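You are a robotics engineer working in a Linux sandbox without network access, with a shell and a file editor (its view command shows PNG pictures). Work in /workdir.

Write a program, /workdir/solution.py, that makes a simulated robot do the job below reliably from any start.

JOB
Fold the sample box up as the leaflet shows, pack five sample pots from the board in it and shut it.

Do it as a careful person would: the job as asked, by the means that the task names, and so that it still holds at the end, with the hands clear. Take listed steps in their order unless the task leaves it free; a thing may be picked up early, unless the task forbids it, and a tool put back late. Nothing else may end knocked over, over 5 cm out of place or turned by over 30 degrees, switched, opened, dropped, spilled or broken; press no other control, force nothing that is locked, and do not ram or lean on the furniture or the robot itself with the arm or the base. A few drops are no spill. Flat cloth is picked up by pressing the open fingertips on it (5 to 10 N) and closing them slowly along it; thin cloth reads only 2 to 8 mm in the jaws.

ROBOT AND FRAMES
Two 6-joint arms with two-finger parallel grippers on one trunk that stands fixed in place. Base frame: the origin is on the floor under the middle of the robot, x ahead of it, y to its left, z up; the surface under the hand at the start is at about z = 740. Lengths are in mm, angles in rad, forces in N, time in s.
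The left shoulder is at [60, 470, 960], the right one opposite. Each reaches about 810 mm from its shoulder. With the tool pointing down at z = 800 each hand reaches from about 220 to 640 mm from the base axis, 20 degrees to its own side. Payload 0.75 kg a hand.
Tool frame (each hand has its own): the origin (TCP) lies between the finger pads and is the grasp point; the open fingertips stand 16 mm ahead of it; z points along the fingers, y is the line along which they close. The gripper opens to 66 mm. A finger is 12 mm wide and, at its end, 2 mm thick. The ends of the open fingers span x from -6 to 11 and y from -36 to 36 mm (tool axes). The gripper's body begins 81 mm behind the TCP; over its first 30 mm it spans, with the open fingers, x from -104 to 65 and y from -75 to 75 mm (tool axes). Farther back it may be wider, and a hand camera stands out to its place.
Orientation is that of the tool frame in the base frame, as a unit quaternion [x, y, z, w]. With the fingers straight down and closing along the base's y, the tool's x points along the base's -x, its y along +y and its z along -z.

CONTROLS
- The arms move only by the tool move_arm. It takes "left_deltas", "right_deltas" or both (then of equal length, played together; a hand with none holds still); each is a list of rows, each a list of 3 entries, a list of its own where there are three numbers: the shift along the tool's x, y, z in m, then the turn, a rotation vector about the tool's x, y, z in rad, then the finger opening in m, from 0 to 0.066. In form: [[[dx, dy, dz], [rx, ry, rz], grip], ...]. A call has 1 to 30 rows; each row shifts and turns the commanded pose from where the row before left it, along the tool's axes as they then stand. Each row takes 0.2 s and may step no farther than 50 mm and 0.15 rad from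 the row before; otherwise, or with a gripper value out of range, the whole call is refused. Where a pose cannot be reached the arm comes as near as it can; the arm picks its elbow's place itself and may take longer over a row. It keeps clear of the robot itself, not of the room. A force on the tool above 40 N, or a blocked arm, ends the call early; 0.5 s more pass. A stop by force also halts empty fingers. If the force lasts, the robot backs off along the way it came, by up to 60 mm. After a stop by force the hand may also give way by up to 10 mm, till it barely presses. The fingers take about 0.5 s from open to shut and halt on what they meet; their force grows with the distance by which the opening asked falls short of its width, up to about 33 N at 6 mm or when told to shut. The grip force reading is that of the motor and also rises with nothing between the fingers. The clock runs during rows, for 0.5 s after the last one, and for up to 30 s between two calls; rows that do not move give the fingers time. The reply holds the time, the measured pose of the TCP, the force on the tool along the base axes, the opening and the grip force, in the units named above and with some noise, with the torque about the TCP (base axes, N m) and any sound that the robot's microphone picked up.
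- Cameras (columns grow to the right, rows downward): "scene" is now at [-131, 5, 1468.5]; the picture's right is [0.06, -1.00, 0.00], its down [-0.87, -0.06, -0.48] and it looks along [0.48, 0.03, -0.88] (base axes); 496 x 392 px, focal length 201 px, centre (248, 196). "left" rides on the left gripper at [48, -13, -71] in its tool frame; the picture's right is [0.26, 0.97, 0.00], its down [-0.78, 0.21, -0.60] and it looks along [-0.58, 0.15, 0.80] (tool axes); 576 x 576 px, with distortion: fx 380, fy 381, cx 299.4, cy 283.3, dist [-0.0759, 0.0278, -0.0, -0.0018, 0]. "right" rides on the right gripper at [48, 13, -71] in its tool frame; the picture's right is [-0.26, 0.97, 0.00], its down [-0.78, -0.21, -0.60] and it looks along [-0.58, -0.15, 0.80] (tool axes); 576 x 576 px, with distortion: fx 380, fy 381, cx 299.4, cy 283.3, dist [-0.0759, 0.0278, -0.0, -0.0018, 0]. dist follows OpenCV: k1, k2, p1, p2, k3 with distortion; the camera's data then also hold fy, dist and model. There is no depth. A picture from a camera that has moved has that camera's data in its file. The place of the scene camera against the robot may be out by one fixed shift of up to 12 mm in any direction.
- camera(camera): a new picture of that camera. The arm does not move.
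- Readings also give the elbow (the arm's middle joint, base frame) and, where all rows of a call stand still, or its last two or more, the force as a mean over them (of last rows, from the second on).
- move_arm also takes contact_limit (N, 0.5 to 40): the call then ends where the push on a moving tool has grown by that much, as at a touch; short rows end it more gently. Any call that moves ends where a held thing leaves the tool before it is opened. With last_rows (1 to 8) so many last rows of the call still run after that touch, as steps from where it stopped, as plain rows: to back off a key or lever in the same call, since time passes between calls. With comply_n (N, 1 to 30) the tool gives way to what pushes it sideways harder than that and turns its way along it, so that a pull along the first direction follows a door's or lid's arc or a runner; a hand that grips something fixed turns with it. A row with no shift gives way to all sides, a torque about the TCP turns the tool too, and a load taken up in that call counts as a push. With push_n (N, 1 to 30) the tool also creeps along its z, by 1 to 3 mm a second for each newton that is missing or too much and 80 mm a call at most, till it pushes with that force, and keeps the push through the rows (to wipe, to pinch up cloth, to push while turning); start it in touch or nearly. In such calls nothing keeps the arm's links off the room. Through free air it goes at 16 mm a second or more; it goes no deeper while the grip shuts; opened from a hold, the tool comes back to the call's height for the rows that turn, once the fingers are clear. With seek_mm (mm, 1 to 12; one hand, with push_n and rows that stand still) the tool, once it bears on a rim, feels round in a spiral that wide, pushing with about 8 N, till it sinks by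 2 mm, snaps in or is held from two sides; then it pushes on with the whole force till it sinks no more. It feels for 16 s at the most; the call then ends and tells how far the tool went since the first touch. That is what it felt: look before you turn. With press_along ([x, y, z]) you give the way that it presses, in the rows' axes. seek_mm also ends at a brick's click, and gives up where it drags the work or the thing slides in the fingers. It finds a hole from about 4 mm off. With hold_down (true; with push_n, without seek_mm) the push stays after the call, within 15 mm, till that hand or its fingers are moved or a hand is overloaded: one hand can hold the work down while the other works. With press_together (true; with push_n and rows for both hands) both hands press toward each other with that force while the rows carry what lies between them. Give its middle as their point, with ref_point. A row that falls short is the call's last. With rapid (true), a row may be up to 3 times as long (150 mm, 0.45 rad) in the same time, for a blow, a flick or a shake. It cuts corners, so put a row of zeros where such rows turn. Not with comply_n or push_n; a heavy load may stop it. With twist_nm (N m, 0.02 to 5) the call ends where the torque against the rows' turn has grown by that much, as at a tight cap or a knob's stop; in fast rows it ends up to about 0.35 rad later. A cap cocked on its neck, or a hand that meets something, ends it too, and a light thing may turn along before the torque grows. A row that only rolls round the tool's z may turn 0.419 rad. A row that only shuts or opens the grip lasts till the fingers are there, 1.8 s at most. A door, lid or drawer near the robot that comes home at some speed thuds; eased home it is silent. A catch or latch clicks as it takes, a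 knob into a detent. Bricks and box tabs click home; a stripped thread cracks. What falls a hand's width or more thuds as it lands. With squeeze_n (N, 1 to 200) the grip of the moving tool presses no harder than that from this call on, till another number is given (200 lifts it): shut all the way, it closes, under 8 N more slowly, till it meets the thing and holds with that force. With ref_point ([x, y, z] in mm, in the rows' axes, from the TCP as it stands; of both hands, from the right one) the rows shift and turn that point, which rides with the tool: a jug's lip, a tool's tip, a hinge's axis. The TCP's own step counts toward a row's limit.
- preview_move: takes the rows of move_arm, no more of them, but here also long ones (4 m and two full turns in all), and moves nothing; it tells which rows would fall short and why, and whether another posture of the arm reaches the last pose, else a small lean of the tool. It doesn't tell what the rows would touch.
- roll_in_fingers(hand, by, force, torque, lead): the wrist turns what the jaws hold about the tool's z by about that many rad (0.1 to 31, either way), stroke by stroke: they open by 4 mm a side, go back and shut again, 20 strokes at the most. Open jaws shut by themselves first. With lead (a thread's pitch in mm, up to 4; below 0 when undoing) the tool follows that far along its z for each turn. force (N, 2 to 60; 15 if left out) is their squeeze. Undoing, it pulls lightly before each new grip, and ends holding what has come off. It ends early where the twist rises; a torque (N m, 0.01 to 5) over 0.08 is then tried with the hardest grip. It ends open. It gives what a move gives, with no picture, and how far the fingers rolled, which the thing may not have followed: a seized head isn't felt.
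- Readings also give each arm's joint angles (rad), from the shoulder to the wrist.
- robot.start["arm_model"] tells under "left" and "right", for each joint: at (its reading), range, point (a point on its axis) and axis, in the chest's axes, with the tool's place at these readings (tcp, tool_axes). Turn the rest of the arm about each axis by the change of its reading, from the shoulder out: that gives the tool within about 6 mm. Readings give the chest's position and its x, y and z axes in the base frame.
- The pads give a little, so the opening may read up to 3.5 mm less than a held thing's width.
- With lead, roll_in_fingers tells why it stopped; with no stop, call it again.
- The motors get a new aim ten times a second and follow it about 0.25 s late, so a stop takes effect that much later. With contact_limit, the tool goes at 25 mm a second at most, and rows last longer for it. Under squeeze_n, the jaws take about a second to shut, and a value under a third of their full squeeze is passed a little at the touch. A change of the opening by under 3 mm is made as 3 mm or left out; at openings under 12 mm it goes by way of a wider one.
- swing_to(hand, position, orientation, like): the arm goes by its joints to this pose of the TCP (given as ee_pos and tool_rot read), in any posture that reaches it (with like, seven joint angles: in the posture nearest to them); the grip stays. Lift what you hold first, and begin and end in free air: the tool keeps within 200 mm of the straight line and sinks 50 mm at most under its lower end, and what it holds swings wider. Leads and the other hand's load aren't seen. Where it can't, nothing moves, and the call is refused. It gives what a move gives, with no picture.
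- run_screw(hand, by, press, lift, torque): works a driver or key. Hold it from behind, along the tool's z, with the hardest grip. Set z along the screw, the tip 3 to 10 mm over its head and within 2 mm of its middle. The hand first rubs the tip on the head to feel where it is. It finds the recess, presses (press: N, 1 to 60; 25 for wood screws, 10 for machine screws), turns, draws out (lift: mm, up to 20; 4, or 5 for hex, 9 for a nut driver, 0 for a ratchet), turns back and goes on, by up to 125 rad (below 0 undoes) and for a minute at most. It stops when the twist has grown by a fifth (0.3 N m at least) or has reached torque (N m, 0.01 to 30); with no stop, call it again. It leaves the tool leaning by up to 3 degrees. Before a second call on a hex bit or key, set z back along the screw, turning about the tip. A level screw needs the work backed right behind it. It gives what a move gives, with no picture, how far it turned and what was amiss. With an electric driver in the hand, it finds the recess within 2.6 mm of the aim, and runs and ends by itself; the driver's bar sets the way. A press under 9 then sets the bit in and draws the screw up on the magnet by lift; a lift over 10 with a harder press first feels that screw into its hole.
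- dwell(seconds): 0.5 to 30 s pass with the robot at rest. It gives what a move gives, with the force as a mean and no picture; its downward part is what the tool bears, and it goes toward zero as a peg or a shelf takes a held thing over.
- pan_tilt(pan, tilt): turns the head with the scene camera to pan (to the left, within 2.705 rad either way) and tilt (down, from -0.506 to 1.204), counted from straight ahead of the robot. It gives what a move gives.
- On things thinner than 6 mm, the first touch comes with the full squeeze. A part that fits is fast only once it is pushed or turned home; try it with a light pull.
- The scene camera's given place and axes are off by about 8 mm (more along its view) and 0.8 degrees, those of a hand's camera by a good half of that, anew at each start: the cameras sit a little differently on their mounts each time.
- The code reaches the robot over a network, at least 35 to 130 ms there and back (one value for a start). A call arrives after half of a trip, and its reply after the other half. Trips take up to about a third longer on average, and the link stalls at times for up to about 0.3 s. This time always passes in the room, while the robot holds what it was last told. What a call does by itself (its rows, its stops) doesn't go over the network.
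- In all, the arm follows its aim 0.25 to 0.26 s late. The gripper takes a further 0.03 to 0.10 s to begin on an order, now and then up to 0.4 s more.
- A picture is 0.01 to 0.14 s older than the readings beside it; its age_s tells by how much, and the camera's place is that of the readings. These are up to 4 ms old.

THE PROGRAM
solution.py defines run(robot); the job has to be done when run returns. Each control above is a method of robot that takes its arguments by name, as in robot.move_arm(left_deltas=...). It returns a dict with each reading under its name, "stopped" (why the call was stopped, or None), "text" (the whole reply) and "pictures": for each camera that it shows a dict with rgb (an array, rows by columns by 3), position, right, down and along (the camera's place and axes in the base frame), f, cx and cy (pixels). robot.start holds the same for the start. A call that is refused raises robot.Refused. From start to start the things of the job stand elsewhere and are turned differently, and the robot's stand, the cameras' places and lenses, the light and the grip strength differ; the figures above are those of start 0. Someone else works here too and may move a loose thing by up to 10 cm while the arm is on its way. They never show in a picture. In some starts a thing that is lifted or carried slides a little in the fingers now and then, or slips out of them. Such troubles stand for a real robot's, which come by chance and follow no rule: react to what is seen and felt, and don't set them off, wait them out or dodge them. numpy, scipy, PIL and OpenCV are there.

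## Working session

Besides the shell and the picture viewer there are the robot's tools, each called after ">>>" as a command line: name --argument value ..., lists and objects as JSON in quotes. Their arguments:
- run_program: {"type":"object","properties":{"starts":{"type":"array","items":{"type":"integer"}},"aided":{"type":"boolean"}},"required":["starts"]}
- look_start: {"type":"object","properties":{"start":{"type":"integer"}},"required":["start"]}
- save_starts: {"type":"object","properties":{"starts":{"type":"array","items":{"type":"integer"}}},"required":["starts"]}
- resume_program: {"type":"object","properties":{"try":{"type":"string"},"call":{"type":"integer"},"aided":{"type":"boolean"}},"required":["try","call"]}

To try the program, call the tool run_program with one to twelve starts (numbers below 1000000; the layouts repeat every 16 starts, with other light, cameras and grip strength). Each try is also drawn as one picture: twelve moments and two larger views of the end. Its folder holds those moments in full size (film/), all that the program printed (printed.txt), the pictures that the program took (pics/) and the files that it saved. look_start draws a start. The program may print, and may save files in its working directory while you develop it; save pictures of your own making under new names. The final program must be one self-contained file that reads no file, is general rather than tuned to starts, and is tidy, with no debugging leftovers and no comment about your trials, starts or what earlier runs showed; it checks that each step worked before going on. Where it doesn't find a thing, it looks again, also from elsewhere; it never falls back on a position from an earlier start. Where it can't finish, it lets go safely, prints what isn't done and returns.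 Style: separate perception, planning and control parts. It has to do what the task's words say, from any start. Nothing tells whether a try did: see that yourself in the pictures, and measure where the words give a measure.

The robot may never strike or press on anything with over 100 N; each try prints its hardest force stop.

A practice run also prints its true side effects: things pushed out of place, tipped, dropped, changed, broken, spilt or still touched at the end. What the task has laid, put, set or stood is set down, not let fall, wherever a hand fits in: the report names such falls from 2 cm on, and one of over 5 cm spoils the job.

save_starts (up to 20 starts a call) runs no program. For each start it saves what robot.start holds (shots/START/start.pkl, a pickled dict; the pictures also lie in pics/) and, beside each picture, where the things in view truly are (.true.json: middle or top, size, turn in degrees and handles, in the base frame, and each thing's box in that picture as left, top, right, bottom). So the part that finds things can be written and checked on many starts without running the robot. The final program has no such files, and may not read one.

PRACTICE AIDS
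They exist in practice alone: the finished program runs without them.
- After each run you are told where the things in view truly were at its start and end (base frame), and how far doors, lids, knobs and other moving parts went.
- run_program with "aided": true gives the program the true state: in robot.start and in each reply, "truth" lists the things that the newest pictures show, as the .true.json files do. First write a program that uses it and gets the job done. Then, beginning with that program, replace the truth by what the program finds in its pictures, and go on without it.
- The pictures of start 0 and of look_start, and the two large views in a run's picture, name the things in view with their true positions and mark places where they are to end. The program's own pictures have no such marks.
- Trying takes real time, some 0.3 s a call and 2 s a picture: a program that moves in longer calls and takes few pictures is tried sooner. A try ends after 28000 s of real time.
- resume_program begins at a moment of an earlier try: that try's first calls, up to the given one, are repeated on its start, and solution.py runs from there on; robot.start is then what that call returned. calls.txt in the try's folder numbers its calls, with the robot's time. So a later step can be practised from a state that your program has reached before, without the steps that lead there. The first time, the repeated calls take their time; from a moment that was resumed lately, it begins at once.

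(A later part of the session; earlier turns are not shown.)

```bash
cd /workdir && ls && wc -l src/*.py dev/*.py && cat mk.sh && cat src/a_base.py
```

```text
cam.py
dev
ed.py
edgeres.py
errfit.py
errfit2.py
fing.py
fing2.py
flatfit.py
geo_truth.py
ident.py
ident2.py
ident3.py
ident4.py
kin0.py
lay.py
mk.sh
mm.py
mont.py
mosaic.py
o.sh
pics
rect.py
runs
servo.py
shape.py
shots
solution.py
src
start0
tmp
   484 src/a_base.py
   519 src/b_vision.py
   794 src/c_plan.py
   179 src/d_control.py
   551 src/e_job.py
    56 dev/ab.py
    30 dev/collect.py
    28 dev/e1.py
     9 dev/e10.py
    24 dev/e2.py
    20 dev/e3.py
    26 dev/e4.py
    22 dev/e5.py
    15 dev/e6.py
    19 dev/e7.py
    17 dev/e8.py
    19 dev/e9.py
     7 dev/full.py
   106 dev/h.py
   131 dev/lib0.py
   110 dev/lib1.py
    18 dev/x1.py
     8 dev/x10.py
    22 dev/x11.py
    36 dev/x2.py
     6 dev/x3.py
    29 dev/x4.py
    17 dev/x5.py
    14 dev/x6.py
    25 dev/x7.py
    36 dev/x8.py
    34 dev/x9.py
  3411 total
#!/bin/bash
cd /workdir; cat src/a_base.py src/b_vision.py src/c_plan.py src/d_control.py src/e_job.py dev/h.py "$@" > solution.py; python -c "exec(open('solution.py').read())"
"""Fold a roll-end sample box, pack five pots in it and shut it.

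Parts: geometry, models (arms, hands, box), perception, planning, control, and the job itself.
Lengths are in mm. Joint angles are in rad, all other angles in degrees. The box frame has its origin on the table
under the middle of the base panel, Y toward the lid and X to the right as seen from the front wall.
"""
import contextlib
import functools
import itertools
import re
from dataclasses import dataclass, field, replace

import cv2
import numpy as np
from scipy.ndimage import map_coordinates
from scipy.sparse import coo_matrix
from scipy.sparse.csgraph import dijkstra
from scipy.spatial.distance import cdist
from scipy.spatial.transform import Rotation, Slerp


class Trouble(Exception):
    """A step cannot go on as it was planned."""


# ======================================================================================================================
# Geometry
# ======================================================================================================================

X, Y, Z = np.eye(3)


def sind(angle):
    return np.sin(np.radians(angle))


def cosd(angle):
    return np.cos(np.radians(angle))


def unit(v):
    v = np.asarray(v, float)
    return v / np.maximum(np.linalg.norm(v, axis=-1, keepdims=True), 1e-12)


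def spin(axis, angle):
    """Rotation matrices about coordinate axis 0, 1 or 2 for any array of angles in rad."""
    angle = np.asarray(angle, float)
    i, j = (axis + 1) % 3, (axis + 2) % 3
    rot = np.zeros(angle.shape + (3, 3))
    rot[..., axis, axis] = 1
    rot[..., i, i] = rot[..., j, j] = np.cos(angle)
    rot[..., j, i] = np.sin(angle)
    rot[..., i, j] = -rot[..., j, i]
    return rot


def turn(axis, degrees):
    return spin(axis, np.radians(degrees))


def from_rotvec(v):
    return cv2.Rodrigues(np.asarray(v, float))[0]


def to_rotvec(rot):
    return Rotation.from_matrix(rot).as_rotvec()


def rotate(rot, v):
    return (rot @ np.asarray(v, float)[..., None])[..., 0]


def wrap(degrees):
    return (degrees + 180.0) % 360.0 - 180.0


def vectors(x, y, z):
    return np.stack(np.broadcast_arrays(x, y, z), axis=-1).astype(float)


def ramp(start, end, step):
    """Even values after start, up to and with end, at most step apart."""
    start, end = np.asarray(start, float), np.asarray(end, float)
    count = max(1, int(np.ceil(np.linalg.norm(end - start) / step)))
    return np.linspace(start, end, count + 1)[1:]


def polyline(points, step):
    points = np.asarray(points, float)
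    return np.concatenate([points[:1]] + [ramp(a, b, step) for a, b in zip(points, points[1:])])


@dataclass
class Frame:
    origin: np.ndarray
    rot: np.ndarray

    @staticmethod
    def flat(x, y, yaw, z=0.0):
        return Frame(np.array([x, y, z], float), turn(2, yaw))

    @staticmethod
    def of_step(step):
        """The frame that is shifted by the first three numbers and turned by the last three."""
        return Frame(np.array(step[:3], float), from_rotvec(np.radians(step[3:])))

    def __matmul__(self, inner):
        return Frame(self.out(inner.origin), self.rot @ inner.rot)

    def inverse(self):
        return Frame(self.into(np.zeros(3)), self.rot.T)

    def out(self, points):
        return np.asarray(points, float) @ self.rot.T + self.origin

    def into(self, points):
        return (np.asarray(points, float) - self.origin) @ self.rot


@dataclass
class Solid:
    """A block whose upright edges may be rounded off, up to a cylinder."""
    frame: Frame
    half: tuple
    rounding: float = 0.0

    def distance(self, points):
        beyond = np.abs(self.frame.into(points)) - self.half
        flat = beyond[..., :2] + self.rounding
        side = np.hypot(*np.moveaxis(np.maximum(flat, 0), -1, 0)) + np.minimum(flat.max(-1), 0) - self.rounding
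        top = beyond[..., 2]
        return np.hypot(np.maximum(side, 0), np.maximum(top, 0)) + np.minimum(np.maximum(side, top), 0)

    def hides(self, eye, points, margin=0.0):
        start = self.frame.into(eye)
        ray = self.frame.into(points) - start + 1e-9
        half = np.add(self.half, margin)
        one, other = (-half - start) / ray, (half - start) / ray
        return np.maximum(np.minimum(one, other).max(-1), 0) < np.minimum(np.maximum(one, other).min(-1), 1)


# ======================================================================================================================
# Models: arms and hands
# ======================================================================================================================

HANDS = ('left', 'right')
OTHER = {'left': 'right', 'right': 'left'}
TABLE_Z = 740.0
SHOULDER = {'left': np.array([60.0, 470.0, 960.0]), 'right': np.array([60.0, -470.0, 960.0])}
UPPER_ARM, FOREARM, WRIST_TO_TCP = np.array([59.5, 0.0, 300.0]), 300.0, 199.8
JOINT_RANGE = np.array([[-3.054, 3.054], [-1.815, 1.2217], [0.3, 3.107], [-3.054, 3.054], [0.25, 2.199], [-3.054, 3.054]])
JOINT_STIFFNESS = np.array([75.0, 262.0, 330.0, 70.0, 145.0, 18.0])
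FULL_GAP, TIP_AHEAD, PADS = 66.0, 16.0, np.array([4.0, 0.0, 8.0])
TABLE = Solid(Frame.flat(510, 200, 0, TABLE_Z), (290, 500, 100))
PLINTH = Solid(Frame.flat(-67, 0, 0, 805), (250, 700, 33))


class Arm:
    """Where the links of one arm are, for an array of joint angles."""

    def __init__(self, hand, q):
        q = np.asarray(q, float)
        waist = spin(2, q[..., 0])
        upper = waist @ spin(1, q[..., 1])
        fore = upper @ spin(1, q[..., 2])
        rolled = fore @ spin(2, q[..., 3])
        self.rot = rolled @ spin(1, q[..., 4]) @ spin(2, q[..., 5])
        self.shoulder = np.broadcast_to(SHOULDER[hand], q.shape[:-1] + (3,))
        self.elbow = self.shoulder + upper @ UPPER_ARM
        self.wrist = self.elbow + fore[..., 2] * FOREARM
        self.tcp = self.wrist + self.rot[..., 2] * WRIST_TO_TCP
        self.axes = np.stack([waist[..., 2], waist[..., 1], waist[..., 1], fore[..., 2], rolled[..., 1],
                              self.rot[..., 2]], axis=-2)
        self.pivots = np.stack([self.shoulder] * 2 + [self.elbow] + [self.wrist] * 3, axis=-2)

    def torques(self, point, force):
        """Joint torques in N m that go with a force at a point of the hand."""
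        levers = np.cross(self.axes, point[..., None, :] - self.pivots)
        return (levers * np.asarray(force, float)[..., None, :]).sum(-1) / 1000

    def weight_torques(self):
        fore = self.wrist - self.elbow
        masses = [(0.8, self.shoulder + 0.75 * (self.elbow - self.shoulder), 1), (0.35, self.elbow + 0.35 * fore, 2),
                  (0.42, self.elbow + 0.83 * fore, 3), (0.12, self.wrist + 46 * self.rot[..., 2], 4),
                  (0.75, self.wrist + self.rot @ np.array([-10.0, 0.0, 110.0]), 5)]
        return sum(self.torques(place, -9.81 * mass * Z) * (np.arange(6) <= last) for mass, place, last in masses)

    def balls(self, gap):
        """Centres of the balls that cover fingers, hand and forearm, in the order of BALL_RADII."""
        hand = hand_balls(gap) @ np.swapaxes(self.rot, -1, -2) + self.tcp[..., None, :]
        fore = self.wrist[..., None, :] + FOREARM_BALLS[:, None] * (self.elbow - self.wrist)[..., None, :]
        return np.concatenate([hand, fore], axis=-2)


def solve_arm(hand, tcp, rot):
    """Joint angles for tool poses, elbow up and wrist bent down. Beyond its length the arm is stretched out."""
    x, y, z = np.moveaxis(tcp - rot[..., 2] * WRIST_TO_TCP - SHOULDER[hand], -1, 0)
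    upper, offset = np.linalg.norm(UPPER_ARM), np.arctan2(UPPER_ARM[0], UPPER_ARM[2])
    cosine = np.clip((x * x + y * y + z * z - upper ** 2 - FOREARM ** 2) / (2 * upper * FOREARM), -1, 1)
    bend = np.arccos(cosine)
    waist = np.arctan2(y, x)
    shoulder = np.arctan2(np.hypot(x, y), z) - np.arctan2(FOREARM * np.sin(bend), upper + FOREARM * cosine) - offset
    wrist = np.swapaxes(spin(2, waist) @ spin(1, shoulder + bend + offset), -1, -2) @ rot
    return np.stack([waist, shoulder, bend + offset, np.arctan2(wrist[..., 1, 2], wrist[..., 0, 2]),
                     np.arccos(np.clip(wrist[..., 2, 2], -1, 1)), np.arctan2(wrist[..., 2, 1], -wrist[..., 2, 0])], -1)


def cover_hand():
    """Balls (x, y, z, radius) in the tool frame, for shut fingers, and the finger that each one rides on."""
    finger = [(x, y, z, r) for xs, y, z, r in [((1, 7), 1.7, 13, 2.6), ((-1, 9), 4, 4, 4), ((-3, 10), 6, -6, 6),
                                               ((-5, 12), 9, -18, 8), ((-10, 3, 16), 13, -33, 10),
                                               ((-16, 2, 19), 16, -48, 12), ((-10, 10), 17, -64, 12)] for x in xs]
    body = [(x, y, -85, 13) for x in (-9, 9) for y in (-64, -43, -21, 0, 21, 43, 64)]
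    body += [(x, y, z, 20) for x in (-19, -2) for y in (-13, 13) for z in (-110, -135)]
    body += [(x, y, z, 17) for x, z in ((-97, -113), (-76, -121), (-50, -118)) for y in (-9, 9)]
    body += [(x, y, -84, 14) for x in (32, 52) for y in (-13, 13)]
    body += [(-3, 0, z, 40) for z in (-165, -195)]
    balls = [(x, side * y, z, r) for side in (-1, 1) for x, y, z, r in finger] + body
    return np.array(balls, float), np.repeat([-1.0, 1.0, 0.0], [len(finger), len(finger), len(body)])


HAND_BALLS, BALL_SIDES = cover_hand()
FOREARM_BALLS = np.linspace(0.15, 0.9, 6)
BALL_RADII = np.r_[HAND_BALLS[:, 3], np.full(len(FOREARM_BALLS), 36.0)]
ON_FINGER = np.r_[BALL_SIDES != 0, np.zeros(len(FOREARM_BALLS), bool)]


def hand_balls(gap):
    return HAND_BALLS[:, :3] + np.multiply.outer(np.asarray(gap, float) / 2, BALL_SIDES)[..., None] * Y


def hand_rot(heading=0.0, tilt=0.0, lean=0.0, flip=1):
    """Fingers down, closing along the heading; the wrist tilts toward the heading and leans to the left of it.

    The finger at flip * y of the tool is the one that lies ahead."""
    upright = np.array([[0.0, flip, 0.0], [flip, 0.0, 0.0], [0.0, 0.0, -1.0]])
    return turn(2, heading) @ turn(1, tilt) @ turn(0, -np.asarray(lean, float)) @ upright


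def fingertip(rot, side=0, gap=0.0):
    """In the tool frame, the lowest point of one finger's end (side +-1) or the point between the two (side 0)."""
    return vectors(4 - 5 * np.clip(10 * rot[..., 2, 0], -1, 1), np.multiply(side, gap) / 2, TIP_AHEAD)


@dataclass
class Stroke:
    """Poses of a hand in a row, with the finger gap, the opening to ask for, and the force to exert at the tip."""
    tcp: np.ndarray
    rot: np.ndarray
    tip: np.ndarray
    gap: np.ndarray
    grip: np.ndarray
    force: np.ndarray

    @staticmethod
    def of_tip(points, rot, gap=0.0, side=0, grip=None, force=(0, 0, 0)):
        points, rot = np.atleast_2d(np.asarray(points, float)), np.asarray(rot, float).reshape(-1, 3, 3)
        count = max(len(points), len(rot), np.size(gap), np.size(grip), len(np.atleast_2d(force)))
        rot, gap = np.broadcast_to(rot, (count, 3, 3)), np.broadcast_to(np.asarray(gap, float), count)
        points = np.broadcast_to(points, (count, 3))
        grip = np.clip(np.broadcast_to(gap if grip is None else grip, count), 0, FULL_GAP)
        return Stroke(points - rotate(rot, fingertip(rot, side, gap)), rot, points, gap, grip,
                      np.broadcast_to(np.asarray(force, float), (count, 3)))

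    @staticmethod
    def of_pads(points, rot, gap=0.0):
        """Poses with the middle of the finger pads at these points."""
        return Stroke.of_tip(points + rotate(rot, fingertip(rot) - PADS), rot, gap)

    def __len__(self):
        return len(self.tcp)

    def __add__(self, other):
        return Stroke(*(np.concatenate(pair) for pair in zip(vars(self).values(), vars(other).values())))

    def __getitem__(self, rows):
        rows = [rows] if np.isscalar(rows) else rows
        return Stroke(*(part[rows] for part in vars(self).values()))

    def placed(self, frame):
        return Stroke(frame.out(self.tcp), frame.rot @ self.rot, frame.out(self.tip), self.gap, self.grip,
                      self.force @ frame.rot.T)

    def shifted(self, by):
        return replace(self, tcp=self.tcp + by, tip=self.tip + by)

    def turned(self, rot):
        """The same way of the tip, with the hand turned about it."""
        return replace(self, tcp=self.tip + (self.tcp - self.tip) @ rot.T, rot=rot @ self.rot)

    def onward(self, by, step):
        """A straight move on from the last pose."""
        shifts = ramp(np.zeros(3), by, step)
        return self[[-1] * len(shifts)].shifted(shifts)

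    def pushing(self, force):
        return replace(self, force=np.broadcast_to(np.asarray(force, float), self.force.shape))

    def opened(self, gap):
        return replace(self, gap=np.full(len(self), float(gap)), grip=np.full(len(self), float(gap)))


# ======================================================================================================================
# Models: the box and the things around it
# ======================================================================================================================

CARD = 3.0
POT_RADIUS, POT_HEIGHT, POT_LID, POT_COUNT = 21.0, 25.0, 9.0, 5
BOARD_HALF = (80.0, 120.0, 4.5)
LEAFLET_SHEET = np.array([(-210, -96.5, 0), (210, -96.5, 0), (210, 40, 265), (-210, 40, 265)])
TAB_SPAN, TAB_LENGTH, SLOT_SPAN, SLOT_ROW = (39, 72), 2.8, (38, 74), (-69.5, -65.5)


@dataclass
class Panel:
    """A panel of the flat blank: its outline, the middle of its crease, and the heading from it to its parent."""
    parent: str
    crease: tuple
    heading: float
    outline: list

    def __post_init__(self):
        self.outline = np.array(self.outline, float)
        self.frame = Frame.flat(*self.crease, self.heading)
        self.length = -self.frame.into(vectors(*self.outline.T, 0))[:, 0].min()

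    def mirrored(self):
        return Panel(self.parent.replace('right', 'left'), (-self.crease[0], self.crease[1]), 180 - self.heading,
                     self.outline[::-1] * (-1, 1))

    def folded(self, angle):
        """The move that takes the flat panel to this angle against its parent."""
        hinge = self.frame.origin + Z * CARD / 2
        rot = self.frame.rot @ turn(1, angle) @ self.frame.rot.T
        return Frame(hinge - rot @ hinge, rot)


def cut_blank():
    def both(half):
        return half + [(-x, y) for x, y in half[::-1]]

    panels = {
        'base': Panel('', (0, 0), 0, both([(101.5, -74), (101.5, 74)])),
        'right side': Panel('base', (101.5, 0), 180, [(101.5, -70.7), (150.8, -70.7), (150.8, 70.8), (101.5, 70.8)]),
        'right front ear': Panel('right side', (126, -70.7), 90,
                                 [(104.2, -70.7), (104.2, -129.8), (139, -129.8), (148.7, -110), (148.7, -70.7)]),
        'right back ear': Panel('right side', (126, 70.8), -90,
                                [(103.5, 70.8), (148.5, 70.8), (148.5, 108.5), (138.5, 128.6), (103.5, 128.6)]),
        'front wall': Panel('base', (0, -74), 90, both([(102.4, -123.4), (102.4, -74)])),
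        'wall top': Panel('front wall', (0, -123.4), 90, both([(98.3, -130.1), (98.5, -123.4)])),
        'inner wall': Panel('wall top', (0, -130.1), 90, both([(96.7, -175.6), (98.3, -130.1)])),
        'back wall': Panel('base', (0, 74), -90, both([(101.3, 74), (101.3, 123.2)])),
        'lid': Panel('back wall', (0, 123.2), -90, both([(96.8, 123.2), (96.8, 261.2)])),
        'right lid wing': Panel('lid', (96.8, 207), 180, [(96.8, 129), (106.5, 133), (115.8, 140.7), (125.7, 153.5),
                                                          (136.4, 174.6), (136.4, 239), (96.8, 253.8)]),
        'lid flap': Panel('lid', (0, 261.5), -90, both([(90.8, 261.5), (79.3, 300)])),
    }
    panels.update({name.replace('right', 'left'): p.mirrored() for name, p in panels.items() if 'right' in name})
    return panels


PANELS = cut_blank()


def lineage(name):
    """A panel and those that it hangs on."""
    return [name] + lineage(PANELS[name].parent) if name else []


@dataclass
class Box:
    x: float
    y: float
    yaw: float
    angles: dict = field(default_factory=lambda: dict.fromkeys(list(PANELS)[1:], 0.0))

    @property
    def frame(self):
        return on_table(self.place)

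    @property
    def place(self):
        return np.array([self.x, self.y, self.yaw])

    def at(self, place):
        return Box(*map(float, place), dict(self.angles))

    def bent(self, angles):
        return Box(self.x, self.y, self.yaw, {**self.angles, **angles})

    def panel_frames(self):
        """For each panel, the frame that takes its points in the flat blank to where they now are."""
        frames = {'base': self.frame}
        for name, angle in self.angles.items():
            frames[name] = frames[PANELS[name].parent] @ PANELS[name].folded(angle)
        return frames

    def solids(self):
        result = {}
        for name, frame in self.panel_frames().items():
            low, high = PANELS[name].outline.min(0), PANELS[name].outline.max(0)
            result[name] = Solid(frame @ Frame.flat(*(low + high) / 2, 0, CARD / 2), (*(high - low) / 2, CARD / 2))
        return result

    def raised_solids(self):
        return {name: solid for name, solid in self.solids().items() if solid.frame.origin[2] > TABLE_Z + 1.5 * CARD}

    def rim(self, step, hung_on=('base',)):
        """Points along the outlines of these panels and of all that hang on them."""
        rims = [frame.out(polyline(vectors(*np.r_[PANELS[name].outline, PANELS[name].outline[:1]].T, CARD / 2), step)[1:])
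                for name, frame in self.panel_frames().items() if set(lineage(name)) & set(hung_on)]
        return np.concatenate([np.empty((0, 3)), *rims])


def apart(box, other):
    """How far the corners of two bases lie from each other, at the most."""
    corners = vectors(*PANELS['base'].outline.T, 0)
    return np.linalg.norm(box.frame.out(corners) - other.frame.out(corners), axis=1).max()


def on_table(place):
    return Frame.flat(*place, TABLE_Z)


def board_solid(place):
    return Solid(on_table(place) @ Frame.flat(0, 0, 0, BOARD_HALF[2]), BOARD_HALF)


def leaflet_solids(place):
    """The leaning sheet and the plate that it stands on."""
    if place is None:
        return []
    (half, foot, _), (_, top, height) = LEAFLET_SHEET[1:3]
    sheet = Frame(np.array([0, (foot + top) / 2, height / 2]), turn(0, np.degrees(np.arctan2(height, top - foot))))
    return [Solid(on_table(place) @ sheet, (half, np.hypot(height, top - foot) / 2, 2)),
            Solid(on_table(place) @ Frame.flat(0, 0, 0, 10), (half, -foot, 10))]


def pot_solid(foot, margin=0.0):
    radius, half = POT_RADIUS + margin, POT_HEIGHT / 2
    return Solid(Frame.flat(foot[0], foot[1], 0, foot[2] + half), (radius, radius, half + margin), radius)


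@dataclass
class World:
    """All that is known of the table: places of box, board and leaflet, feet of loose pots, spots of packed ones."""
    box: Box
    board: np.ndarray
    leaflet: np.ndarray
    pots: list
    packed: list = field(default_factory=list)

    def fixtures(self):
        return [PLINTH, board_solid(self.board), *leaflet_solids(self.leaflet), *map(pot_solid, self.pots)]

    def screens(self):
        """The things that may hide a part of the box."""
        return self.fixtures()[1:] + self.contents()

    def contents(self):
        return [pot_solid(self.box.frame.out([x, y, CARD])) for x, y in self.packed]

    def foot(self, x, y):
        """The point on which a pot would stand here: in the box, on the board or on the table."""
        point = np.array([x, y, TABLE_Z])
        return point + Z * (CARD if self.in_box(point) else 2 * BOARD_HALF[2] * (board_solid(self.board).distance(point + Z) < 0))

    def in_box(self, point):
        return bool((np.abs(self.box.frame.into(point)[:2]) < PANELS['base'].outline.max(0)).all())

    def may_stand(self, x, y):
        """Whether a pot outside the box can be here."""
        point = self.foot(x, y) + POT_HEIGHT * Z
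        return not self.in_box(point) and all(solid.distance(point) > 0 for solid in [PLINTH, *leaflet_solids(self.leaflet)])

    def without(self, pot):
        return replace(self, pots=[other for other in self.pots if np.linalg.norm(other - pot) > POT_RADIUS])

    def bent(self, angles):
        return replace(self, box=self.box.bent(angles))

    def at(self, place):
        return replace(self, box=self.box.at(place))
```

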